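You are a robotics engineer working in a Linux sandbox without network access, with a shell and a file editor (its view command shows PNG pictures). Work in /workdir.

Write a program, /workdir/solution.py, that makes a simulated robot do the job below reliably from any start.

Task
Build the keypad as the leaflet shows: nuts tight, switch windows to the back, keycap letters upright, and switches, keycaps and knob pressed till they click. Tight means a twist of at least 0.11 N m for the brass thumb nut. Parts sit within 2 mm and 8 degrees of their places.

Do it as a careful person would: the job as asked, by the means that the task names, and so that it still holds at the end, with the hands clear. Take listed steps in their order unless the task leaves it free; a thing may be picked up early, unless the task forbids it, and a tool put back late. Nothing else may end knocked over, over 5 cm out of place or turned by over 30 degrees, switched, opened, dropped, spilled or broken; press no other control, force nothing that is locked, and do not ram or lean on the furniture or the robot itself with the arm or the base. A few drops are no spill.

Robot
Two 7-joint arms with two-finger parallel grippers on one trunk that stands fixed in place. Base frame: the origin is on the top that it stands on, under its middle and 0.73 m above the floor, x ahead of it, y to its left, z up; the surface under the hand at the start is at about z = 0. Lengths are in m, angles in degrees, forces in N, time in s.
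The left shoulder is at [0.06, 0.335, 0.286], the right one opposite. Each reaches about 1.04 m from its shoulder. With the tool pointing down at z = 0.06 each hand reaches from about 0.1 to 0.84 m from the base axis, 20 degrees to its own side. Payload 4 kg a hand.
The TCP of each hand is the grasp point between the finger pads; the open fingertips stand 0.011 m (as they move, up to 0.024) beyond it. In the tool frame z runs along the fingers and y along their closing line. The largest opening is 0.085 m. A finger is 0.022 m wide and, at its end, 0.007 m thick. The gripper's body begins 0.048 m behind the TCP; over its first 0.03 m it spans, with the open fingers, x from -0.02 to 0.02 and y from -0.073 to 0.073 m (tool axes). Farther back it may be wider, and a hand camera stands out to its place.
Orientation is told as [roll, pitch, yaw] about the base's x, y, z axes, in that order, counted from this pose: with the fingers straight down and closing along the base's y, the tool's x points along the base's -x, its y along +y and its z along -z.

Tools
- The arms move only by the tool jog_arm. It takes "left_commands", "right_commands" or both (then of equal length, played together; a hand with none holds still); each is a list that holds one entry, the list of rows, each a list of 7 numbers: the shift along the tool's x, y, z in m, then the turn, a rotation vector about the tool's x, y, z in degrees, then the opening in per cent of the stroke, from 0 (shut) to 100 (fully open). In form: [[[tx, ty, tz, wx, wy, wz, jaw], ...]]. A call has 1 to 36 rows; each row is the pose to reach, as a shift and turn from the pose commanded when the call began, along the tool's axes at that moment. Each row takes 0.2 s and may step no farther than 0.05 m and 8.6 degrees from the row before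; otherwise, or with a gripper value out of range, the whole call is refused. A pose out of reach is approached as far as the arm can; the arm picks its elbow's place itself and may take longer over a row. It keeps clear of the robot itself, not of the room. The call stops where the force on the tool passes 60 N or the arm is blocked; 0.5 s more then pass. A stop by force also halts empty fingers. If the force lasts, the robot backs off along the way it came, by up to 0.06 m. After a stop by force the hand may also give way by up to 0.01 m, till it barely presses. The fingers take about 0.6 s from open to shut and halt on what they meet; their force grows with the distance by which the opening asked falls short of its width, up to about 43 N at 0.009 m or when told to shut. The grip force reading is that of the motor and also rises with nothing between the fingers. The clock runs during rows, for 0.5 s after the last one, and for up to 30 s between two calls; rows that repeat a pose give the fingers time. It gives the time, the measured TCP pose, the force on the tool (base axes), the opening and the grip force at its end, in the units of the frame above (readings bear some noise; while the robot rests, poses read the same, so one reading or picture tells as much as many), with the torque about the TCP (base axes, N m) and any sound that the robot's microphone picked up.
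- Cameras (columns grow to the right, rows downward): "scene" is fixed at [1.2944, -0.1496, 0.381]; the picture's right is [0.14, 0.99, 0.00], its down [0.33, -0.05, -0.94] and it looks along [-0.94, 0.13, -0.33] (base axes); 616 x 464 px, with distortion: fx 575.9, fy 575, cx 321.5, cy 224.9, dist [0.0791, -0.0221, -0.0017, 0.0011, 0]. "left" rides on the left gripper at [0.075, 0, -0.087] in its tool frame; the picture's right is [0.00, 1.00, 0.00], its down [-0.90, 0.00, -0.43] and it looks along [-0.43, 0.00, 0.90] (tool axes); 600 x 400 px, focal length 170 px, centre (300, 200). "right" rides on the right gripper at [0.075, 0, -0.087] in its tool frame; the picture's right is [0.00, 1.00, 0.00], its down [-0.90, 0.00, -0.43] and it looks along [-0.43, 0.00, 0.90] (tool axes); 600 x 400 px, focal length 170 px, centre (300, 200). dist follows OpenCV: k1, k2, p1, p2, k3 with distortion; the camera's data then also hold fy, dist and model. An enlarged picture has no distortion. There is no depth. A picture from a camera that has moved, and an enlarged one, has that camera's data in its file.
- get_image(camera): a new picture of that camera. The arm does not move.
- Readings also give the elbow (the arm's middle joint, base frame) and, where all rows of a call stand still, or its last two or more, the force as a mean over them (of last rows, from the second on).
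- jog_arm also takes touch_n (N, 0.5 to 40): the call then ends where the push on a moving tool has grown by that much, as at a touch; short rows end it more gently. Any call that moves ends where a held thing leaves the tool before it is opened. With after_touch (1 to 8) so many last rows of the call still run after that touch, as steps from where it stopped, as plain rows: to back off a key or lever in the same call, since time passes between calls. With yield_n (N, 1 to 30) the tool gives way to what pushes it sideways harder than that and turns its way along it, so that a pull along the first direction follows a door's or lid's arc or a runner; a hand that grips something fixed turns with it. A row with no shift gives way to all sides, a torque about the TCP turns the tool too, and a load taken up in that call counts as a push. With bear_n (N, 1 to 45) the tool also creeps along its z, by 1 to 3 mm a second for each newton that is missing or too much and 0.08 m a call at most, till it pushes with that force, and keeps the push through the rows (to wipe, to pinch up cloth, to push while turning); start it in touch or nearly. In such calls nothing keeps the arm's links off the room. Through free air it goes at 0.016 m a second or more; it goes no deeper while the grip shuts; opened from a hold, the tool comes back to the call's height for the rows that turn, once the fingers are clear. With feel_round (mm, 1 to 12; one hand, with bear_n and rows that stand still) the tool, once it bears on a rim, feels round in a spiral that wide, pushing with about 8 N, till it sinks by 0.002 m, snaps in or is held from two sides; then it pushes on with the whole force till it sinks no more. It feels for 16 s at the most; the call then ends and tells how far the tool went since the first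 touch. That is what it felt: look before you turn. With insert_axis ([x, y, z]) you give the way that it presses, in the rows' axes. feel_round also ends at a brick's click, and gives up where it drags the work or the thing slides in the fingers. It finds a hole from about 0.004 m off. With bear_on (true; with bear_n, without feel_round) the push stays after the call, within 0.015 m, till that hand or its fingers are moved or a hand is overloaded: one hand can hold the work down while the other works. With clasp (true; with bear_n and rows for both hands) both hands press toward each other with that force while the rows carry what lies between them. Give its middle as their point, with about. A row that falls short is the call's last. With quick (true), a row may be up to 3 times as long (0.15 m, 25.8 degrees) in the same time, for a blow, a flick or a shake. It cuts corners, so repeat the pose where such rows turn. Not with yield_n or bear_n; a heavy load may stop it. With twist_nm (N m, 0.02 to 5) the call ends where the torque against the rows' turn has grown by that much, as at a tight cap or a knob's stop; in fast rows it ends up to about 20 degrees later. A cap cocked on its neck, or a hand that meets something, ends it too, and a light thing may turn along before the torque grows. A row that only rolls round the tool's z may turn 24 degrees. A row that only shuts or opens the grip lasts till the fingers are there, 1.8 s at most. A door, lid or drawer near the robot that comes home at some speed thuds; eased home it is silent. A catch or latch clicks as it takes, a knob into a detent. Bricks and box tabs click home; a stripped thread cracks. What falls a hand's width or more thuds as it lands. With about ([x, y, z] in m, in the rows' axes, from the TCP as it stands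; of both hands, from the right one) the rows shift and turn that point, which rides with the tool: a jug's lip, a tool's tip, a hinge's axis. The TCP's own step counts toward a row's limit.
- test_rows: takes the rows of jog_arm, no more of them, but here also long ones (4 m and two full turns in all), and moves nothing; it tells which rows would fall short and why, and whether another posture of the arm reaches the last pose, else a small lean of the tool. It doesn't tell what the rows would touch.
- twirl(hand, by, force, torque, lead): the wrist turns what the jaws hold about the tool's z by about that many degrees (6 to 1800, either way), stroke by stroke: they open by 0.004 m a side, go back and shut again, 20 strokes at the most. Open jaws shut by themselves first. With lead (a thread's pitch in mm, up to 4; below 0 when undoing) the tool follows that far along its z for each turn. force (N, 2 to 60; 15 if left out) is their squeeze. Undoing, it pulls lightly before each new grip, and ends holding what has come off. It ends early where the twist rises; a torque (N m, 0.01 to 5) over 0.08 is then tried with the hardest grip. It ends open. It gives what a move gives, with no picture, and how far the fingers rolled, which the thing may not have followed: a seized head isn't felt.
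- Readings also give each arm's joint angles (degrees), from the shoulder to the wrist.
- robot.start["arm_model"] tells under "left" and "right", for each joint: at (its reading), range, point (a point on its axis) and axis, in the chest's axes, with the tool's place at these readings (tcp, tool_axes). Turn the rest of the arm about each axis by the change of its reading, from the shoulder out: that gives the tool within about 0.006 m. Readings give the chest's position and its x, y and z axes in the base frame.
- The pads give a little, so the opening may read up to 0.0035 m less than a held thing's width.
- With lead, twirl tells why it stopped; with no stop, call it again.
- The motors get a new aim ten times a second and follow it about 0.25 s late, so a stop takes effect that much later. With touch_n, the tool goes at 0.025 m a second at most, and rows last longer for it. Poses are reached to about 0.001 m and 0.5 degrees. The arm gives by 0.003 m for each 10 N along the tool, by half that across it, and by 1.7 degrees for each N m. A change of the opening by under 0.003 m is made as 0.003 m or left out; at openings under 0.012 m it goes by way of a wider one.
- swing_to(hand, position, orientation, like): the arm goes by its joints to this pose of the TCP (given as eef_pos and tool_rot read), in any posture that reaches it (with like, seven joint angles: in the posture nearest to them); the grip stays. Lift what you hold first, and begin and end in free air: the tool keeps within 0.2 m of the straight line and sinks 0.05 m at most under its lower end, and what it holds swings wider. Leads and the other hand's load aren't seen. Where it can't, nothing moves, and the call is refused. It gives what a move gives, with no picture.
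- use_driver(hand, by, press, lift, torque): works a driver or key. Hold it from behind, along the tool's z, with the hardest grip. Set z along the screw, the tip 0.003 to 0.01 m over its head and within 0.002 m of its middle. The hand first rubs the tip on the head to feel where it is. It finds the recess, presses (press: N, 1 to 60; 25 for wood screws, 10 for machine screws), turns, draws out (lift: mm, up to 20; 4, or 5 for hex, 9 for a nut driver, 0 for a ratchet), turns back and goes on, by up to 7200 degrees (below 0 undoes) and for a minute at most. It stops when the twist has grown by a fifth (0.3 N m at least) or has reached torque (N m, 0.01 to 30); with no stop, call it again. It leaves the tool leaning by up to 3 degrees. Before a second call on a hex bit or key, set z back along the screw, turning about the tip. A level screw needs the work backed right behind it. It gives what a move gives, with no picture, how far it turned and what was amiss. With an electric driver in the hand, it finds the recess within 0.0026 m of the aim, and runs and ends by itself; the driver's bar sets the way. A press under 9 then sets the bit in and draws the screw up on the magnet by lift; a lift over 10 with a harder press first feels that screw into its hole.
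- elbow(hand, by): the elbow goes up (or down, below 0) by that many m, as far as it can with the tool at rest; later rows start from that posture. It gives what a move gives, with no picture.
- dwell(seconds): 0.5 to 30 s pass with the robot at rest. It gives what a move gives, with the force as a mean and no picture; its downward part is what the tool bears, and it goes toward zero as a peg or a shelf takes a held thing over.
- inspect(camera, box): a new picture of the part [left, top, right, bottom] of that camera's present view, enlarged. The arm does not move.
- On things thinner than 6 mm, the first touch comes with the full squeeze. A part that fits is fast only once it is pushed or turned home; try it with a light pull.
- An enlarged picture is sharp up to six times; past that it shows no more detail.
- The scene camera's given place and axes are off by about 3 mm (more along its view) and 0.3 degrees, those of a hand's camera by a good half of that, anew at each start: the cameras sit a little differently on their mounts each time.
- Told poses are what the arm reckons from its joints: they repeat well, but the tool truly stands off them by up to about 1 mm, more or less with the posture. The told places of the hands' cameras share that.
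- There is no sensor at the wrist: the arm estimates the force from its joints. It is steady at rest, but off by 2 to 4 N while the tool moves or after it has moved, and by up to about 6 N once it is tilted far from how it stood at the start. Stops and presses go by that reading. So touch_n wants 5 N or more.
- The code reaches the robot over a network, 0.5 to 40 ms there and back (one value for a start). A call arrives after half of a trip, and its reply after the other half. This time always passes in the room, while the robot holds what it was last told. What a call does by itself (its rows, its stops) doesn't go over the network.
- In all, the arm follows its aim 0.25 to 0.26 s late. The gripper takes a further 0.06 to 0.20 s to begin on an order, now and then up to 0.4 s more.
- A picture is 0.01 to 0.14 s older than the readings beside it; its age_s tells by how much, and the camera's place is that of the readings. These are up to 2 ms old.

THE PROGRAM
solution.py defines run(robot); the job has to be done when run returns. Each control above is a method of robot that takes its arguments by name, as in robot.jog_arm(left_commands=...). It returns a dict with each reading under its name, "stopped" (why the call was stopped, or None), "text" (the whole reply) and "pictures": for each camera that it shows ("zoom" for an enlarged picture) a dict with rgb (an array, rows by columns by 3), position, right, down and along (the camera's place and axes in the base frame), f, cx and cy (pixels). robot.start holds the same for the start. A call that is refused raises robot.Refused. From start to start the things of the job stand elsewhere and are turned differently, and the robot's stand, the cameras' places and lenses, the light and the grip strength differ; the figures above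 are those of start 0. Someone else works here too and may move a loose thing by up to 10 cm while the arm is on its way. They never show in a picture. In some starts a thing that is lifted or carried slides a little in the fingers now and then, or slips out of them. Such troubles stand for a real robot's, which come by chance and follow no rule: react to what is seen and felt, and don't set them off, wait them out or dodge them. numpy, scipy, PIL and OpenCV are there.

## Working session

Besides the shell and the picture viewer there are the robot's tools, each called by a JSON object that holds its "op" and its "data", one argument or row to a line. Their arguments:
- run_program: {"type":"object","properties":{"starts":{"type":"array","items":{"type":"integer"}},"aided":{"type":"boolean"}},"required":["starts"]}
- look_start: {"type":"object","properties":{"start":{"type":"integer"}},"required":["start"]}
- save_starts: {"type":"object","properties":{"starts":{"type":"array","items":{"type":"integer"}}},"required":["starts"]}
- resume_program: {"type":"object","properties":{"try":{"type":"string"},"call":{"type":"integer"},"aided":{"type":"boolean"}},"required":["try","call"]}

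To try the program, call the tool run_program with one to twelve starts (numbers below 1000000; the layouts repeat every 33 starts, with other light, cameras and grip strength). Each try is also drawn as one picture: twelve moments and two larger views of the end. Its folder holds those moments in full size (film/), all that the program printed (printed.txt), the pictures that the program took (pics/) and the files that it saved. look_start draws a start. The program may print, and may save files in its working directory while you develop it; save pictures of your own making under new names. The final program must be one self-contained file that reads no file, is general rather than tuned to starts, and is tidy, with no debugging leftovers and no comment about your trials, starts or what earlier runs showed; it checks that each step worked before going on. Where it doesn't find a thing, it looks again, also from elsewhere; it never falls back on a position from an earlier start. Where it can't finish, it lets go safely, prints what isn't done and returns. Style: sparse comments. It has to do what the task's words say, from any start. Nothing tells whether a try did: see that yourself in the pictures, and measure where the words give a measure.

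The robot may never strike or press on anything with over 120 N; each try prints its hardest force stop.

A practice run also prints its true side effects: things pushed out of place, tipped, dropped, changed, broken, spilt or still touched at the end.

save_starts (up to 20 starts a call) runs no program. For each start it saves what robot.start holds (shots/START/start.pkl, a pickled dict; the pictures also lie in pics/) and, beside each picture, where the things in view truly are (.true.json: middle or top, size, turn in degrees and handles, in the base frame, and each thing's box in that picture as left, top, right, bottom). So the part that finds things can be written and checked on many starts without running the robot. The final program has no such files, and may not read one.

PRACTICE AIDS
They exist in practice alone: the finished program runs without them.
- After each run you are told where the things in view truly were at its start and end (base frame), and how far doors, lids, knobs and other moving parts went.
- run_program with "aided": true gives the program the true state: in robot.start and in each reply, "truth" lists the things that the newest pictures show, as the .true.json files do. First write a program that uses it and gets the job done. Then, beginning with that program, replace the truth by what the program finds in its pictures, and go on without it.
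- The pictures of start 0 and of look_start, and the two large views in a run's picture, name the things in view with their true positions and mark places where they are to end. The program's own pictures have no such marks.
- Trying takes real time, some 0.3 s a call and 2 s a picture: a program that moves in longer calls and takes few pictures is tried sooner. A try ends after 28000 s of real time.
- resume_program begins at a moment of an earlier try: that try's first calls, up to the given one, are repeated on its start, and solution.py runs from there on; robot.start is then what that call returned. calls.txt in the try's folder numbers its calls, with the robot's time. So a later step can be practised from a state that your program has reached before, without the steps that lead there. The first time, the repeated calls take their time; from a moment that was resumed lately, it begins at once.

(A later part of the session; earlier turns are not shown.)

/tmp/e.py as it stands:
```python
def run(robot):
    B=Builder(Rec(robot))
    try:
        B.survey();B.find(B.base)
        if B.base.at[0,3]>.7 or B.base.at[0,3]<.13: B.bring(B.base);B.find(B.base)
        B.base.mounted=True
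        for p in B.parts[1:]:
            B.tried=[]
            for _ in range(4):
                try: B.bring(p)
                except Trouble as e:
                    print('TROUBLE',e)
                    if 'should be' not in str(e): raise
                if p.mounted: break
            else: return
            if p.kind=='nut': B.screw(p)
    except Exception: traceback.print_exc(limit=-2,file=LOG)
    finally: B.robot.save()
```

```bash
cd /workdir/dev && cat src/50_handle.py src/60_build.py
```

```text
# ---------------------------------------------------------------- picking and placing

BACK, UP = shift(z=-0.05), shift(z=0.045)
PLAY = 4 * MM
Stance = namedtuple("Stance", "cost arm at grip width joints")


class Handler(Finder):
    def crowding(self, stance, part, play, obstacles):
        """A cost for how near the hand comes to things; inf if it would touch any."""
        T, hand = stance.at @ stance.grip, hand_bulk(stance.width + 2 * play, stance.width + 2 * MM)
        near = gaps(placed(T, hand), obstacles, 3 * MM)
        if (near.min() < 0.1 * MM or not stance.arm.load and clearance(placed(stance.grip, hand), part.bulk) < 0.5 * MM
                or clearance(placed(np.array([T @ BACK, UP @ T]), hand), obstacles) < 0.009
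                or clearance(stance.arm.bulk(stance.joints, []), obstacles, 0.012) < 0.012):
            return np.inf
        return np.sum((1 - near / (3 * MM)) ** 2)

    def cheapest(self, part, arms, poses, grips, widths, costs, play, onward=lambda arm, i, k: 0):
        """The best way for a hand to hold a part in one of some poses, or None."""
        tools, obstacles, options, best = poses[:, None] @ grips, self.obstacles(part), [], None
        costs = costs + np.where(lowest(placed(tools, hand_bulk(max(widths) + 2 * play, max(widths)))) > 0.6 * MM, 0, np.inf)
        i, k = np.nonzero(np.isfinite(costs))
        for arm in arms:
            T = tools[i, k]
            cost, joints = arm.reach(T, T @ BACK, UP @ T)
            cost += costs[i, k] + np.abs(joints - arm.joints).max(-1) / 200 + self.staleness(T, 0.01)
            options += [(cost[n], arm, n, joints[n]) for n in np.flatnonzero(np.isfinite(cost))]
        limit = np.inf
        for cost, arm, n, joints in sorted(options, key=first):
            if cost >= limit:
                break
            stance = Stance(cost, arm, poses[i[n]], grips[k[n]], widths[k[n]], joints)
            cost += self.crowding(stance, part, play, obstacles)
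            cost += onward(arm, i[n], k[n]) if cost < limit else 0
            if cost < limit and arm.leeway(arm.follow(joints, tools[i[n], k[n]])).min() > 3:
                limit, best = cost, stance._replace(cost=cost)
        return best

    def seating(self, arm, part, grip, width):
        """How a hand with this grip brings the part onto its seat, or None."""
        if part is self.base or angle(grip[:3, 2], -Z) > 15:
            return None
        return self.cheapest(part, [arm], self.base.at @ part.seat @ part.twins, grip[None], [width], 0, MM)

    def ways_down(self, part, grips, width):
        """The poses in which a part can be let go of, and for each with each grip how far it would fall and the cost."""
        tilts = {*part.tilts, *(15, 30) * int(part.small)}
        poses = np.array([part.lying(tilt, side) for tilt in tilts for side in (SQUARE if tilt % 180 else (0,))])
        tools = poses[:, None] @ grips
        tilt, lean = np.degrees(np.arccos(np.clip([poses[:, None, 2, 2] + 0 * grips[:, 0, 0], -tools[..., 2, 2]], -1, 1)))
        fall = np.maximum(0.7 * MM - lowest(placed(tools, hand_bulk(width + 2 * PLAY, width))), 0)
        level = np.abs(tools[..., 2, 1]) < 0.15
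        return poses, fall, np.where(level & (fall < 4 * MM), tilt / 5 + (lean / 45) ** 2 + fall / MM, np.inf)

    def plan(self, part):
        """A grasp with which the part can go to its seat, or else be put down in a better way."""
        @cache
        def seating(arm, k):
            stance = self.seating(arm, part, part.grips[k], part.widths[k])
            return stance.cost if stance else np.inf

        poses = part.at @ part.twins
        straight = np.where(part.straight, part.costs, np.inf)
        stance = self.cheapest(part, self.arms, poses, part.grips, part.widths, straight, PLAY,
                               lambda arm, i, k: seating(arm, k))
        costs = part.costs + self.ways_down(part, part.grips, part.widths.max())[2].min(0)
        stance = stance or self.cheapest(part, self.arms, poses, part.grips, part.widths, costs, PLAY)
        if not stance:
            raise Trouble(f"no hand can take the {part.name}")
        return stance

    def approach(self, arm, T, joints):
        off, turned = apart(arm.aim, T)
        if off < 0.01 and turned < 10:
            arm.move(T)
        else:
            self.travel(arm, T, joints)

    def pick(self, part):
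        for _ in range(3):
            stance, before = self.plan(part), part.at
            arm, tool = stance.arm, stance.at @ stance.grip
            arm.grip(stance.width + 2 * PLAY)
            self.approach(arm, tool @ BACK, stance.joints)
            self.review(arm, part)
            moved = part.at @ inv(before)
            off, turned = apart(tool, moved @ tool)
            if off < 3 * MM and turned < 6:
                break
        tool = moved @ tool
        self.tried.append(tool)
        if arm.move(tool, 0.005, touch_n=12)["stopped"] and apart(arm.tool, tool)[0] > 2 * MM:
            raise Trouble(f"the fingers met something at the {part.name}")
        arm.grip(max(stance.width - 0.012, 0))
        arm.load, arm.width = part, stance.width
        arm.hold = pose((inv(arm.tool) @ tool)[:3, 3] * [1, 0, 1]) @ inv(stance.grip)
        part.at, part.known = None, False
        arm.move(UP @ tool, 0.008)
        self.check_hold(arm)
        return arm

    def check_hold(self, arm):
        """Measures how the part sits in the fingers."""
        part, guess = arm.load, arm.tool @ arm.hold
        views, axes, pinch = self.views(arm, part, guess), arm.tool[:3, :3], apply(inv(arm.hold), 0.02 * Z)
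        T, agreement = fit(part.detail, guess, views, (2, 0.3, 1, 0.5, 3, 0.5), 1.5 * MM, axes)
        if agreement < 0.75:
            loose = (8, 0.5, 8, 3, 40, 3)
            for x, z, pitch in itertools.product((0, -3, 3), (0, 4), (0, -20, 20)):
                start = nudged(guess, np.r_[axes @ (x, 0, z) * MM, np.radians(pitch) * axes[:, 1]], pinch)
                start = fit(part.shape, start, views, loose, 4 * MM, axes)[0]
                slid, better = fit(part.detail, guess, views, loose, 2 * MM, axes, start=start)
                if better - 0.1 > agreement:
                    T, agreement = slid, better - 0.1
        if agreement < 0.4:
            raise Trouble(f"the {part.name} sits badly in the fingers")
        arm.hold = inv(arm.tool) @ T

    def sites(self, part):
        """Free places on the table that both hands reach, the best first."""
        points = np.array([(x, y, 0) for x in np.arange(0.2, 0.62, 0.015) for y in np.arange(-0.3, 0.31, 0.015)])
        room = np.min([norm(np.maximum(np.abs(apply(inv(box), points + 0.01 * Z)) - box[3, :3], 0)) - box[3, 3]
                       for box in self.obstacles(part)[1:]], 0)
        score = np.minimum(room, part.shape.half[0] + 0.05) - 0.1 * norm(points - (0.4, 0, 0))
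        for _ in range(5):
            site = points[score.argmax()]
            score[norm(points - site) < 0.06] = -1
            yield site

    def put_aside(self, arm, suits=lambda T: True):
        part, grip = arm.load, inv(arm.hold)[None]
        ways, falls, costs = self.ways_down(part, grip, arm.width)
        options = [(flat(*site[:2], fall, yaw) @ T, cost + rank / 2) for rank, site in enumerate(self.sites(part))
                   for T, (fall,), (cost,) in zip(ways, falls, costs) if cost < np.inf for yaw in range(0, 360, 20)]
        obstacles = self.obstacles()[1:]
        options = [(T, cost + 2 * T[0, 2]) for T, cost in options if part.small or clearance(placed(T, part.bulk), obstacles) >= 0.01]
        poses, costs = (np.array(column) for column in zip(*options))
        stance = self.cheapest(part, [arm], poses, grip, [arm.width], costs[:, None], PLAY,
                               lambda arm, i, k: 0 if suits(poses[i]) else np.inf)
        if not stance:
            raise Trouble(f"there is no room for the {part.name}")
        self.approach(arm, UP @ stance.at @ stance.grip, stance.joints)
        self.check_hold(arm)
        arm.move(shift(z=-0.5 * MM) @ stance.at @ inv(arm.hold), 0.004, touch_n=10)
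        self.let_go(arm, stance.at, PLAY)
        if part.small:
            part.at, part.missed_at = None, part.middle
            self.spots.append(Spot(part.missed_at, "yellow" if part.paint == "brass" else part.paint, 9))

    def let_go(self, arm, T, play):
        arm.grip(arm.width + 2 * play)
        arm.load.at, arm.load = T, None
        arm.move(arm.aim @ BACK, 0.008)
# ---------------------------------------------------------------- the assembly

TIGHT = 0.15


def clicked(reply):
    return any("snap" in line or "click" in line for line in reply["text"].splitlines() if line.startswith("heard"))


class Builder(Handler):
    def sight_keypad(self, arm, views, without=None):
        """Measures anew where the keypad stands, as this arm reckons it; gives its shape."""
        shape, screens = Shape(0), []
        for part in self.parts:
            if part.done and part is not without:
                shape.join(part.detail, part.seat[:3, 3])
                if part.kind == "plate":
                    shape.above(BASE_TOP + 3)
            elif part.mounted:
                screens += [(part.shape, shift(z=z) @ part.at) for z in (0, part.proud)]
        shape.done()
        for view in views if arm.load else ():
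            for box in placed(view.tool @ arm.hold, arm.load.bulk, MM):
                view.cover(hull(box))
        best = 0, None
        for x, y in ((0, 0), (0, 2), (0, -2), (2, 0), (-2, 0), (4, 4), (4, -4), (-4, 4), (-4, -4)):
            if best[0] < (0.85 if abs(x) < 4 else 0.7):
                best = max(best, fit(shape, self.base.at, views, (3, 3, 0.5, 0.1, 0.1, 2), 2 * MM, screens=screens,
                                     start=self.base.at @ shift(x * MM, y * MM))[::-1], key=first)
        if best[0] < 0.5:
            raise Trouble("the keypad is not where it was")
        for part in self.parts:
            if part.mounted:
                part.at = best[1] @ part.seat
        return shape

    def height(self, arm, part):
        """How far a mounted part is seen to stand over its seat."""
        views = self.views(arm, part, part.at, 4.5)
        screens = [(self.sight_keypad(arm, views, part), self.base.at)]
        agreement, T = max((fit(part.detail, shift(z=z) @ part.at, views, (0.2, 0.2, 2, 0.5, 0.5, 2), MM, screens=screens)[::-1]
                            for z in np.linspace(0, part.proud, 3)), key=first)
        if agreement < 0.4:
            raise part.missing(part.at)
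        return (T - part.at)[2, 3]

    def line_up(self, arm, seat):
        """The tool pose that puts the held part on a seat, from fresh pictures of both."""
        over = UP @ self.base.at @ seat @ inv(arm.hold)
        if arm.load.small:
            views = self.views(arm, arm.load, self.base.at @ seat, 4.5)
        else:
            views = []
            for side in (0.055, -0.045):
                arm.move(pose(side * self.base.at[:3, 1]) @ over)
                views += [arm.look(apply(self.base.at, np.array([*stud, 20]) * MM), 4) for stud in STUDS]
        self.sight_keypad(arm, views)
        arm.move(shift(z=0.025) @ self.base.at @ seat @ inv(arm.hold))
        self.check_hold(arm)
        return self.base.at @ seat @ inv(arm.hold)

    def lower(self, arm, goal):
        """Lets the held part down until it stands ready; where it rides on a rim, rubs it round. Tells whether it clicked."""
        proud, top, rubbing = arm.load.proud, 0.023, []
        for radius in (MM, 1.6 * MM, 0):
            way = rubbing + [shift(z=z) for z in np.linspace(top, proud - 2.5 * MM, 12)]
            reply = arm.jog([step @ goal for step in way], touch_n=15)
            height = (arm.tool - goal)[2, 3]
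            if height < proud + MM:
                return clicked(reply)
            top, phases = height - 2 * MM, np.linspace(0, np.pi, 24)
            rubbing = [pose([*radius * np.sin(a) * np.array([np.cos(6 * a), np.sin(6 * a)]), height - MM * (1 + a / np.pi)])
                       for a in phases]
        return None

    def mount(self, arm, stance):
        part, seat = arm.load, inv(self.base.at) @ stance.at
        self.approach(arm, UP @ stance.at @ stance.grip, stance.joints)
        for _ in range(3):
            goal = self.line_up(arm, seat)
            heard = self.lower(arm, goal)
            if heard is not None:
                break
            arm.move(UP @ goal, 0.008)
        else:
            raise Trouble(f"the {part.name} does not go in")
        done = not part.proud or part.kind != "nut" and (heard or self.press(arm, goal))
        arm.move(shift(z=(arm.tool - goal)[2, 3]) @ goal, 0.003)
        self.let_go(arm, self.base.at @ part.seat, MM if part.small else PLAY)
        part.mounted = True
        part.done = self.height(arm, part) < 1.5 * MM and done

    def press(self, arm, goal):
        return any(clicked(arm.move(shift(z=-GIVE * force) @ goal, 0.0015)) for force in (15, 25, 35, 45, 55))

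    def poking(self, part, arms, points, leans):
        """How shut fingers can stand on a part at one of some points, or None."""
        tools = np.array([turn(Z, bearing) @ turn(Y, lean) @ turn(Z, yaw) @ DOWN @ shift(z=-fingertip(0))
                          for lean in leans for bearing in range(0, 360 if lean else 1, 45) for yaw in SQUARE])
        tools[:, 2, 3] += 0.6 * MM - lowest(placed(tools, hand_bulk(2 * MM)))
        grips = np.concatenate([pose(point) @ tools for point in points])
        return self.cheapest(part, arms, part.at[None], grips, np.zeros(len(grips)), 10 * (1 + grips[:, 2, 2]), MM)

    def poke(self, stance):
        stance.arm.grip(0)
        self.approach(stance.arm, UP @ stance.at @ stance.grip, stance.joints)
        stance.arm.move(shift(z=4 * MM) @ stance.at @ stance.grip, 0.005, touch_n=15)
        return shift(z=-0.6 * MM) @ stance.at @ stance.grip

    def push_home(self, part):
        stance = self.poking(part, self.arms, [2 * part.shape.half[2] * Z], [0])
        if not stance:
            raise Trouble(f"no hand can press the {part.name}")
        goal = self.poke(stance)
        heard = self.press(stance.arm, goal)
        stance.arm.move(UP @ goal, 0.008)
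        part.done = self.height(stance.arm, part) < (1.5 * MM if heard else part.proud / 2)

    def turning(self, nut):
        """A stance to turn the nut in, half a stroke, and a stance for the other hand to hold the keypad down; or None."""
        yaws, width, options = np.arange(0, 360, 15), nut.widths[0], []
        grips = np.array([shift(z=0.006 + fingertip(width)) @ turn(Z, yaw) @ DOWN for yaw in yaws])
        tools, hand = np.array([nut.at @ grips, UP @ nut.at @ grips]), hand_bulk(width + 2 * PLAY, width)
        free = [clearance(placed(T, hand), self.obstacles(nut)) > 2 * MM for T in tools.swapaxes(0, 1)]
        room = np.min(np.where(free, 105, np.minimum(np.abs(wrap(yaws[:, None] - yaws)), 105)), 1) - 15
        for arm in self.arms:
            cost, joints = arm.reach(*tools)
            half = np.minimum(room, arm.leeway(joints)[:, 6] - 25)
            cost += np.abs(joints - arm.joints).max(-1) / 200 - half / 15
            options += [(Stance(c, arm, nut.at, grip, width, q), h) for c, grip, q, h in zip(cost, grips, joints, half)
                        if c < np.inf and h >= 45]
        far_end = np.array([-70 * np.sign(nut.seat[0, 3]), -14, 5]) * MM
        for stance, half in sorted(options, key=lambda option: option[0].cost):
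            swept = stance.arm.bulk(stance.joints + np.outer(np.linspace(-half, half, 9), np.eye(7)[6]), hand)
            self.fixtures["hand"] = joined(placed(np.array([np.eye(4), UP]), swept, 0.02))
            holding = self.poking(self.parts[2], [self.other(stance.arm)], [far_end], (0, 15, 30))
            del self.fixtures["hand"]
            if holding:
                return stance, half, holding
        return None

    def screw(self, nut):
        plan = self.turning(nut)
        if not plan:
            raise Trouble(f"no hand can turn the {nut.name}")
        (_, arm, _, grip, width, joints), half, holding = plan
        rest = self.poke(holding)
        holding.arm.move(shift(z=-20 * GIVE) @ rest, 0.002)
        holding.arm.busy = True
        arm.grip(width + 2 * PLAY)
        self.approach(arm, UP @ nut.at @ grip, joints)
        height = self.height(arm, nut)
        for _ in range(3):
            arm.move(nut.at @ grip, 0.005, touch_n=15)
            arm.roll(half)
            for _ in range(int(height / PITCH * 180 / half) + 4):
                if self.stroke(arm, width - 5 * MM, 2 * half, 20) > 0.1:
                    break
            twist = self.stroke(arm, 0, 30, 5)
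            arm.move(UP @ arm.aim)
            height = self.height(arm, nut)
            arm.move(UP @ nut.at @ grip)
            nut.done = twist > TIGHT and height < 0.8 * MM
            if nut.done:
                break
        holding.arm.move(UP @ rest, 0.008)
        holding.arm.busy = False

    def stroke(self, arm, opening, degrees, pace):
        """Reaches back, turns the nut and lets go; gives the twist that it took at the end."""
        wide = arm.asked
        arm.roll(-degrees)
        arm.grip(opening)
        arm.roll(degrees, pace)
        loaded = arm.read("ft_torque")[2]
        arm.grip(wide)
        return loaded - arm.read("ft_torque")[2]

    def workable(self, T):
        """Whether the hands could do every step with the base at this pose."""
        kept = [part.at for part in self.parts], self.fixtures
        self.fixtures = {name: placed(np.eye(4), boxes, 5 * MM * (name not in ("block", "rest")))
                         for name, boxes in self.fixtures.items()}
        self.base.at, fine = T, True
        for part in self.parts[1:]:
            fine = fine and any(self.seating(arm, part, part.grips[k], part.widths[k])
                                for k in np.flatnonzero(part.straight & (part.costs < 2.5)) for arm in self.arms)
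            part.at = T @ part.seat
            fine = fine and (part.kind != "nut" or self.turning(part))
        for part, at in zip(self.parts, kept[0]):
            part.at = at
        self.fixtures = kept[1]
        return bool(fine)

    def advance(self, part):
        """Takes the next step with a part."""
        if part.mounted:
            return self.screw(part) if part.kind == "nut" else self.push_home(part)
        self.find(part)
        if part is self.base:
            part.mounted = part.done = self.workable(part.at)
            return None if part.done else self.put_aside(self.pick(part), self.workable)
        arm = self.pick(part)
        stance = self.seating(arm, part, inv(arm.hold), arm.width)
        return self.mount(arm, stance) if stance else self.put_aside(arm)

    def recover(self):
        """Frees the hands and lays down what they hold."""
        for arm in self.arms:
            arm.busy = False
            if clearance(arm.bulk(arm.joints), self.obstacles()) < 0.008:
                arm.move(UP @ arm.aim if arm.load else arm.aim @ BACK, 0.008)
        for arm in self.arms:
            if arm.load:
                self.put_aside(arm)

    def build(self):
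        self.survey()
        for part in self.parts:
            self.tried = []
            for _ in range(5):
                try:
                    self.recover()
                    self.advance(part)
                except (Trouble, self.robot.Refused) as trouble:
                    print(f"{part.name}: {trouble}")
                if part.done:
                    break
            else:
                return
```

```bash
cd /workdir/dev && cat src/45_survey.py fake.py e.py dbg.py build.sh
```

```text
# ---------------------------------------------------------------- finding things

STATIONS = [((34, 0, 0, 95, 0, 85, 146), (45, 45)), ((22.5, 18, 0, 75, 0, 87, 67.5), (90,))]
LEVEL = (5, 5, 0.1, 0.03, 0.03, 5)


class Finder(Bench):
    def survey(self):
        """Looks the table over from high up."""
        arms, views = sorted(self.arms, key=lambda arm: arm.side * arm.tool[1, 3]), []
        fresh = "leaflet" not in self.fixtures
        for arm in arms if fresh else ():
            arm.move(shift(z=0.36 - arm.aim[2, 3]) @ arm.aim, 0.03)
        for joints, rolls in STATIONS:
            for arm in arms:
                self.travel(arm, arm.frames(np.array(joints))[7], np.array(joints))
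                arm.grip(STROKE)
            for arm, roll in itertools.product(arms, (0, *rolls)):
                if roll:
                    arm.roll(-arm.side * roll)
                if not arm.mounts:
                    arm.balance((0.25, 0, 0))
                if fresh:
                    arm.calibrate()
                views += [arm.picture(2, (column, 105)) for column in (150, 450)]
        if fresh:
            self.find_room(views)
        self.read_chart(views, self.area)

    def find_room(self, views):
        leaflet, score = Chart(views, 0.006, self.area).leaflet(self.fixtures["robot"])
        if score < 1.2:
            raise Trouble("the leaflet is not to be seen")
        wall = turn(Z, 90 * round(heading(leaflet) / 90))
        wall = wall @ shift(y=max(wall[:3, 1] @ leaflet[:3, 3] + WALL, self.arms[0].shoulder[1] + 0.09))
        self.fixtures.update(leaflet=placed(leaflet, LEAFLET, 3 * MM), wall=placed(wall, bulk(3000, (0, 500), (0, 2000))))
        before = np.sort(apply(wall, [(-9, -9, 0), (9, 0, 0)])[:, :2], 0)
        self.area = Chart(views, 0, np.clip(self.area, *before)).table(self.tall())

    def tall(self):
        return joined(placed(np.eye(4), self.fixtures["robot"], -2 * MM), self.fixtures["leaflet"])

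    def read_chart(self, views, area):
        """Places the large things that are not yet known, and lists anew the small ones in the area."""
        chart, tall = Chart(views, 0.013, area), self.tall()
        grey = chart.layer(lambda view: view.grey, tall)
        shade = grey / (cv2.medianBlur(np.uint8(np.nan_to_num(np.clip(grey, 0, 255), nan=128)), 121) + 1.0)
        dark = ramp(shade, 1, 0.35) * (chart.layer(lambda view: view.saturation) < 0.3)
        if "block" not in self.fixtures:
            block, score = chart.match(dark, framed(118, 47.5))
            self.fixtures["block"] = placed(block, BLOCK if score > 0.3 else [])
            bars = [(1 / 3, *(np.c_[box[:2, 3] - box[3, :2], box[:2, 3] + box[3, :2]] / MM)) for box in REST]
            rest, score = chart.match(chart.layer(lambda view: view.likeness("wood"), tall), bars)
            self.fixtures["rest"] = placed(rest, REST if score > 0.35 else [])
        dark[covered(chart.points, self.fixtures["block"], 4 * MM)] = 0
        layers = dark, chart.layer(lambda view: view.likeness("green"), tall), ramp(shade, 1.05, 1.25)
        for part, layer, least in zip(self.parts, layers, (0.22, 0.4, 0.4)):
            if part.at is None:
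                T, score = chart.match(layer, framed(*part.shape.half[:2] / MM))
                if score > least:
                    part.at, part.known = self.catch(part, self.put_down(part, T), views)[1], False
        self.spots = [spot for spot in self.spots if not np.all((spot.point[:2] > area[0]) & (spot.point[:2] < area[1]))]
        low = Chart(views, 0.008, area)
        for paint in (*KEYS, "metal"):
            alike = {"red": ["dark"], "yellow": ["dark", "brass"], "metal": PAINTS}.get(paint, []) + [paint]
            hidden = [placed(part.at, part.bulk) for part in self.parts if part.at is not None and part.paint in alike]
            hidden = joined(tall, placed(np.eye(4), joined(self.fixtures["rest"] if "dark" in alike else [], *hidden), 3 * MM))
            self.spots += (chart if paint == "metal" else low).spots(paint, hidden)

    def levels(self, part, T, reach):
        """Heights of the things that the part may be lying on."""
        under = joined(self.fixtures["block"], self.fixtures["rest"],
                       *[placed(p.at, p.bulk[0]) for p in self.parts[:3] if p.at is not None and part.small])
        return [0] + [box[2, 3] + box[3, 2] for box in under if covered(apply(T, part.shape.middle), [box], reach)]

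    def put_down(self, part, T):
        return shift(z=max(self.levels(part, T, 0.045 * (part.kind == "plate"))) - part.foot(T)) @ T

    def refine(self, part, T, views):
        """Fits a loose part freely, then as lying squarely if that suits the pictures as well."""
        screens = [(p.shape, p.at) for p in self.parts if p is not part and p.at is not None and p.known
                   and norm(p.middle - T[:3, 3]) < p.shape.half[0] + part.shape.half[0] + 0.02]
        if part is self.base:
            return fit(part.shape, T, views, LEVEL, screens=screens)
        T, agreement = fit(part.shape, T, views, (6, 6, 8, 15, 15, 10), screens=screens)
        tip = min((swing(T[:3, :3] @ rest[2, :3], Z) for rest in part.rests), key=norm)
        square = nudged(T, np.r_[0, 0, 0, tip], part.shape.middle)
        drop = min((level - part.foot(square) for level in self.levels(part, T, part.shape.half[0])), key=abs)
        if np.degrees(norm(tip)) < (12 if part.small else 2.5) and -6 * MM < drop < 12 * MM:
            sight = unit((views[-1].place - T)[:3, 3])
            square, as_square = fit(part.shape, pose(drop * sight / sight[2]) @ square, views, LEVEL, MM, screens=screens)
            if as_square > agreement - (0.3 if part.foot(T) < -MM else 0.15):
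                return square, as_square
        return T, agreement

    def catch(self, part, T, views):
        """Fits a large part from a rough guess."""
        spread = LEVEL if part is self.base else (9, 9, 9, 15, 6, 6)
        return self.refine(part, fit(part.shape, T, views, spread, 14 * MM, T[:3, :3])[0], views)[::-1]

    def locate(self, part, views):
        """Where a large part lies and which way round, or None if the pictures leave that in doubt."""
        found = []
        for T in (part.at, part.at @ turn(Z, 180)):
            for step in (0.01, 0.005):
                agreement, T = max((self.catch(part, T @ shift(x), views) for x in (0, -step, step)), key=first)
            found.append((agreement, T))
        (second, _), (best, T) = sorted(found, key=first)
        return T if best > max(0.55, second + 0.05) else None

    def identify(self, candidates, point, view):
        """Which of the small parts lies near the point, and how; None if none does."""
        def rated(part, T):
            T, agreement = self.refine(part, T, [view])
            area, share = patches[part].rate(part.shape, T)
            return area * agreement, min(agreement, share), part, T

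        patches, found = {part: Patch(view, point, part.paint) for part in candidates}, []
        for upright in (True, False):
            for part in candidates:
                level = max(self.levels(part, pose(point), 0))
                leaning = [part.lying(tilt, side) for tilt in (40, 70) for side in part.sides]
                guesses = [flat(*point[:2], level, yaw) @ rest for rest in (part.rests[:1] if upright else leaning + part.rests[1:])
                           for yaw in range(0, 1 if len(part.twins) > 1 and abs(rest[2, 2]) > 0.99 else 360, 18)]
                found += [rated(part, T) for T in patches[part].likeliest(part.shape, guesses, 2 if upright else 8)]
            *_, part, T = max(found, key=first)
            turned = [read_letter(part, T, view)] if part.kind == "keycap" else [T @ turn(Z, side) for side in part.sides]
            _, quality, part, T = max((rated(part, T) for T in turned), key=first)
            if quality > (0.7 if upright else 0.56):
                return part, T
        return None

    def views(self, arm, part, T, zoom=6):
        if part.small:
            return [arm.look(apply(T, part.shape.middle), zoom)]
        return [arm.look(apply(T, part.shape.middle + x * X), 3.5) for x in (-0.07, 0, 0.07)]

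    def find(self, part):
        """Looks for a loose part until it has been seen from close by."""
        (x0, y0), (x1, y1) = self.area
        last = [] if part.missed_at is None else [part.missed_at]
        grid = [np.array([x, y, 0]) for y in np.linspace(y0 + 0.15, y1 - 0.15, 4) for x in np.arange(0.18, x1 - 0.1, 0.3)]
        for place in last + [None] + last + grid:
            if part.known or self.search(part):
                return
            if place is None:
                self.survey()
            else:
                view = self.vantage(place, 0.3).look(place, 1.8)
                self.read_chart([view], np.clip([place[:2] - 0.17, place[:2] + 0.17], *self.area))
        if not self.search(part):
            raise Trouble(f"the {part.name} is not to be found")

    def search(self, part):
        if part.small:
            paint = "yellow" if part.paint == "brass" else part.paint
            for spot in sorted(self.spots, key=lambda spot: -spot.strength):
                if spot.paint == paint and spot in self.spots and not part.known:
                    self.study(spot)
        elif part.at is not None:
            T = self.locate(part, [self.vantage(part.middle, 0.24).look(part.middle, 2.5)])
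            part.missed_at, part.at, part.known = part.middle, T, T is not None
        return part.known

    def study(self, spot):
        """Finds out from close by what a spot is."""
        paints = [spot.paint] + ["brass"] * (spot.paint == "yellow")
        loose = sorted((part for part in self.parts[3:] if part.paint in paints and not part.mounted), key=lambda p: p.known)
        try:
            view = self.vantage(spot.point, 0.19).look(spot.point)
        finally:
            self.spots.remove(spot)
        found = self.identify(list({part.kind: part for part in loose[::-1]}.values()), spot.point, view)
        if found:
            part, part.at = found
            part.known = True
            self.spots = [spot for spot in self.spots if norm((spot.point - part.middle)[:2]) > 0.012]

    def review(self, arm, part):
        """Checks that a loose part still lies where it was seen."""
        views = self.views(arm, part, part.at)
        T, quality = self.refine(part, part.at, views)
        if part.small:
            quality = min(quality, Patch(views[0], part.middle, part.paint).rate(part.shape, T)[1])
        if quality < 0.55:
            raise part.missing(part.at)
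        part.at = T
"""kinematic fake: planner test on all layouts"""
from rp import *
import lib
from lib import *
from lay import things
from cu import tname
import time
class Fake:
    class Refused(Exception): pass
    def __init__(s,k): s.start=pickle.load(open(f'/workdir/shots/{k}/start.pkl','rb'))
def setq(a,q):
    assert np.isfinite(q).all() and a.leeway(q).min()>0,('unreachable',a.name,q)
    T=a.frames(q)[7];r=a.readings;r[a.name+'_joint angles']=q;r[a.name+'_eef_pos']=T[:3,3];r[a.name+'_tool_rot']=Rotation.from_matrix((T@DOWN)[:3,:3]).as_euler('xyz',degrees=True);a.aim=T
def jog(a,poses,**o):
    for T in poses: setq(a,a.follow(a.joints,T))
    a.readings[a.name+'_gripper_width']=a.width if a.load else a.asked;return dict(stopped=None,text='heard: snap')
def sw(a,q,T=None): a.readings['clock']+=np.abs(q-a.joints).max()/18+1;setq(a,q)
Arm.jog=jog;Arm.swing=sw;Arm.look=lambda *a:None
class FB(Builder):
    def survey(s):
        for a in s.arms: setq(a,np.array([22.5,18,0,75,0,87,-22.]))
    def find(s,p):
        if p.at is None: p.at=s.last;s.spots=[]
        s.vantage(p.middle,.19 if p.small else .24);p.known=True
    def let_go(s,a,T,pl): s.last=T;Builder.let_go(s,a,T,pl)
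    def review(s,*a): pass
    def check_hold(s,a): a.readings[a.name+'_gripper_width']=a.width
    def sight_keypad(s,*a): pass
    def height(s,*a): return 0
    def stroke(s,*a): Builder.stroke(s,*a);return 1
    def put_aside(s,a,*x):
        p=a.load;g=inv(a.hold);Builder.put_aside(s,a,*x);t=angle(s.last[:3,2],Z);s.msg.append('%s p%.0f>t%.0f'%(p.name[:9],angle(g[:3,2],-Z),t))
        if t<35: s.last=flat(*s.last[:2,3],0,heading(s.last))
def make(k):
    B=FB(Fake(k));B.msg=[];T=things(k);B.arms[0].readings['clock']=0
    for t in T:
        P=flat(*t['centre'][:2],0,t['yaw'])
        if t['name']=='keypad leaflet':
            wall=turn(Z,90*round(t['yaw']/90));wall=wall@shift(y=max(wall[:3,1]@P[:3,3]+WALL,B.arms[0].shoulder[1]+.09))
            B.fixtures.update(leaflet=placed(P,LEAFLET,3*MM),wall=placed(wall,bulk(3000,(0,500),(0,2000))))
        if t['name']=='black parts block': B.fixtures['block']=placed(P,BLOCK)
        if t['name']=='board rest': B.fixtures['rest']=placed(P,REST)
    rng=np.random.default_rng(k)
    for p in B.parts:
        t=[t for t in T if t['name']==tname(p)]
        if t:
            t=t[0];T.remove(t);tilt=t['tilt']*p.small
            p.at=flat(*t['centre'][:2],max(t['foot_top_z'][0],0)+.016*(t['tilt']>1 and not p.small),t['yaw'])@p.lying(tilt,0)
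    for p in B.parts:
        if p.at is None: p.at=flat(*list(B.sites(p))[2],rng.uniform(0,360))
    return B
def one(k):
    B=make(k);lib.print=lambda m:B.msg.append(m);t0=time.time()
    try: B.build()
    except AssertionError as e:
        import traceback;B.msg.append(str(e)+str([f.name for f in traceback.extract_tb(e.__traceback__)][2:-2]))
    return '%d cpu%.0f sw%.0f %s %s'%(k,time.time()-t0,B.arms[0].readings['clock'],[p.name for p in B.parts if not p.done][:1],list(dict.fromkeys(B.msg)))
if __name__=='__main__':
    from multiprocessing import Pool
    for r in Pool(2).imap(one,[int(a) for a in sys.argv[1:]] or range(33)): print(r,flush=True)
def run(robot):
    B=Builder(Rec(robot))
    try: B.build()
    except Exception: traceback.print_exc(limit=-3,file=LOG)
    finally:
        print('NOT DONE',[p.name for p in B.parts if not p.done][:2]);B.robot.save()
OUT=''
_fit=fit
LAST={}
def fit(shape,guess,views,*a,**k):
    r=_fit(shape,guess,views,*a,**k)
    if not(LAST and LAST['views'] is views and LAST['shape'] is shape and LAST['ag']>r[1]): LAST.update(shape=shape,guess=guess,views=views,T=r[0],ag=r[1],screens=k.get('screens',()))
    return r
def hook(cls,name,after):
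    f=getattr(cls,name)
    def g(s,*a,**k):
        t0=time.process_time();r=None
        try: r=f(s,*a,**k);return r
        except Trouble as e: r=e;raise
        finally:
            try: msg=after(s,r,*a)
            except Exception as e: msg='?'+repr(e)
            if name in('locate','identify','review','check_hold','sight_keypad','height') and LAST: overlay(OUT+'o%d%s'%(s.robot.n,'h'*(name=='height')))
            if msg is not None: print('#%d t%.0f'%(s.robot.n,s.arms[0].readings['clock']),name,msg,'!! %s'%r if isinstance(r,Trouble) else '','cpu%.0f'%(time.process_time()-t0) if time.process_time()-t0>4 else '')
    setattr(cls,name,g)
def fitmsg(R=np.eye(3)):
    L=LAST;m=L['shape'].middle
    return 'ag%.2f d%s r%s'%(L['ag'],np.round(R.T@(apply(L['T'],m)-apply(L['guess'],m))/MM,1),np.round(np.degrees(R.T@rotvec(L['T']@inv(L['guess']))),1))
def pz(T): return '%s y%.0f t%.0f'%(np.round(T[:3,3]/MM,1),heading(T),angle(T[:3,2],Z)) if T is not None else 'None'
def st(r): return '%s c%.1f lean%.0f pitch%.0f tip%s'%(r.arm.name[0],r.cost,angle((r.at@r.grip)[:3,2],-Z),angle(r.grip[:3,2],-Z),np.round(apply(r.grip,fingertip(r.width)*Z)/MM,1)) if isinstance(r,Stance) else ''
hook(Finder,'survey',lambda s,r:'%d spots'%len(s.spots))
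hook(Finder,'locate',lambda s,r,p,v:p.name+' '+pz(r))
hook(Finder,'identify',lambda s,r,c,pt,v:r[0].name+' '+pz(r[1]) if r else 'nothing %s %s'%(c[0].paint,pt))
hook(Finder,'review',lambda s,r,a,p:p.name+' '+pz(p.at)+' ag%.2f'%LAST['ag'])
hook(Handler,'plan',lambda s,r,p:p.name+' '+st(r))
_ch=Handler.check_hold
def ch(s,a):
    g=a.tool@a.hold;_ch(s,a);T=a.tool@a.hold;LAST.update(shape=a.load.detail,guess=g,T=T,ag=_fit(a.load.detail,T,LAST['views'],[.01]*6)[1])
Handler.check_hold=ch
hook(Handler,'check_hold',lambda s,r,a,*_:'w%.1f '%(a.opening/MM)+fitmsg(a.tool[:3,:3]))
hook(Builder,'height',lambda s,r,a,p:p.name+' %.2f '%(r/MM)+fitmsg())
hook(Builder,'stroke',lambda s,r,a,*_:'%.2f'%r)
hook(Builder,'workable',lambda s,r,T:'%s %s'%(r,pz(T)))
hook(Handler,'put_aside',lambda s,r,a:'')
hook(Builder,'sight_keypad',lambda s,r,a,*_:pz(s.base.at)+' '+fitmsg())
hook(Builder,'press',lambda s,r,a,g:'%s dz%.1f F%s'%(r,(a.tool-g)[2,3]/MM,a.read('contact_force')))
_jog=Arm.jog
def jog(s,poses,**o):
    r=_jog(s,poses,**o)
    if o.get('touch_n')==15 or r['stopped'] or 'heard' in r['text'] and 'snap' not in r['text']: print('#%d'%s.robot.n,'  jog err',np.round((inv(poses[-1])@s.tool)[:3,3]/MM,1),'F',s.read('contact_force')@s.tool[:3,:3],str(r['stopped'])[:40],[l for l in r['text'].split('\n') if 'heard' in l])
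    return r
Arm.jog=jog
def overlay(name,size=520):
    L=LAST;ims=[]
    for v in L['views'][:4]:
        sh,T=L['shape'],L['T'];m=match_edges(sh,T,v,3,L['screens']);ok=(np.abs(edge_terms(sh,T,v,m)[0])<1.5)&(m[3]>.2)
        px=v.project(apply(T,sh.at[m[0]]));c=np.clip(v.project(apply(T,sh.corners)),0,v.size);lo,hi=c.min(0)-25,c.max(0)+25;s=size/(hi-lo).max()
        im=cv2.warpAffine(v.rgb*(.75+.25*v.free[...,None]),np.array([[s,0,-lo[0]*s],[0,s,-lo[1]*s]]),tuple(np.int32((hi-lo)*s)))
        im=np.uint8(np.clip((im/200)**.75*255,0,255))[...,::-1].copy()
        for p,o in zip((px-lo)*s,ok): cv2.circle(im,tuple(np.int32(p*16)),20,(255,255,0) if o else (255,0,255),-1,cv2.LINE_AA,4)
        ims.append(np.pad(im,((0,size+1-im.shape[0]),(0,0),(0,0))))
    cv2.imwrite(name+'.jpg',np.hstack(ims))
#!/bin/bash
# build.sh [extra.py ...]: concatenates src/*.py (+ extras) into solution.py and dev/lib.py
cd /workdir/dev
python3 - "$@" <<'P'
import glob,sys
s='\n\n\n'.join(open(f).read().strip('\n') for f in sorted(glob.glob('src/*.py')))+'\n'
open('lib.py','w').write(s)
for f in sys.argv[1:]: s+='\n\n'+open(f).read()
compile(s,'s','exec')
open('../solution.py','w').write(s)
P
```

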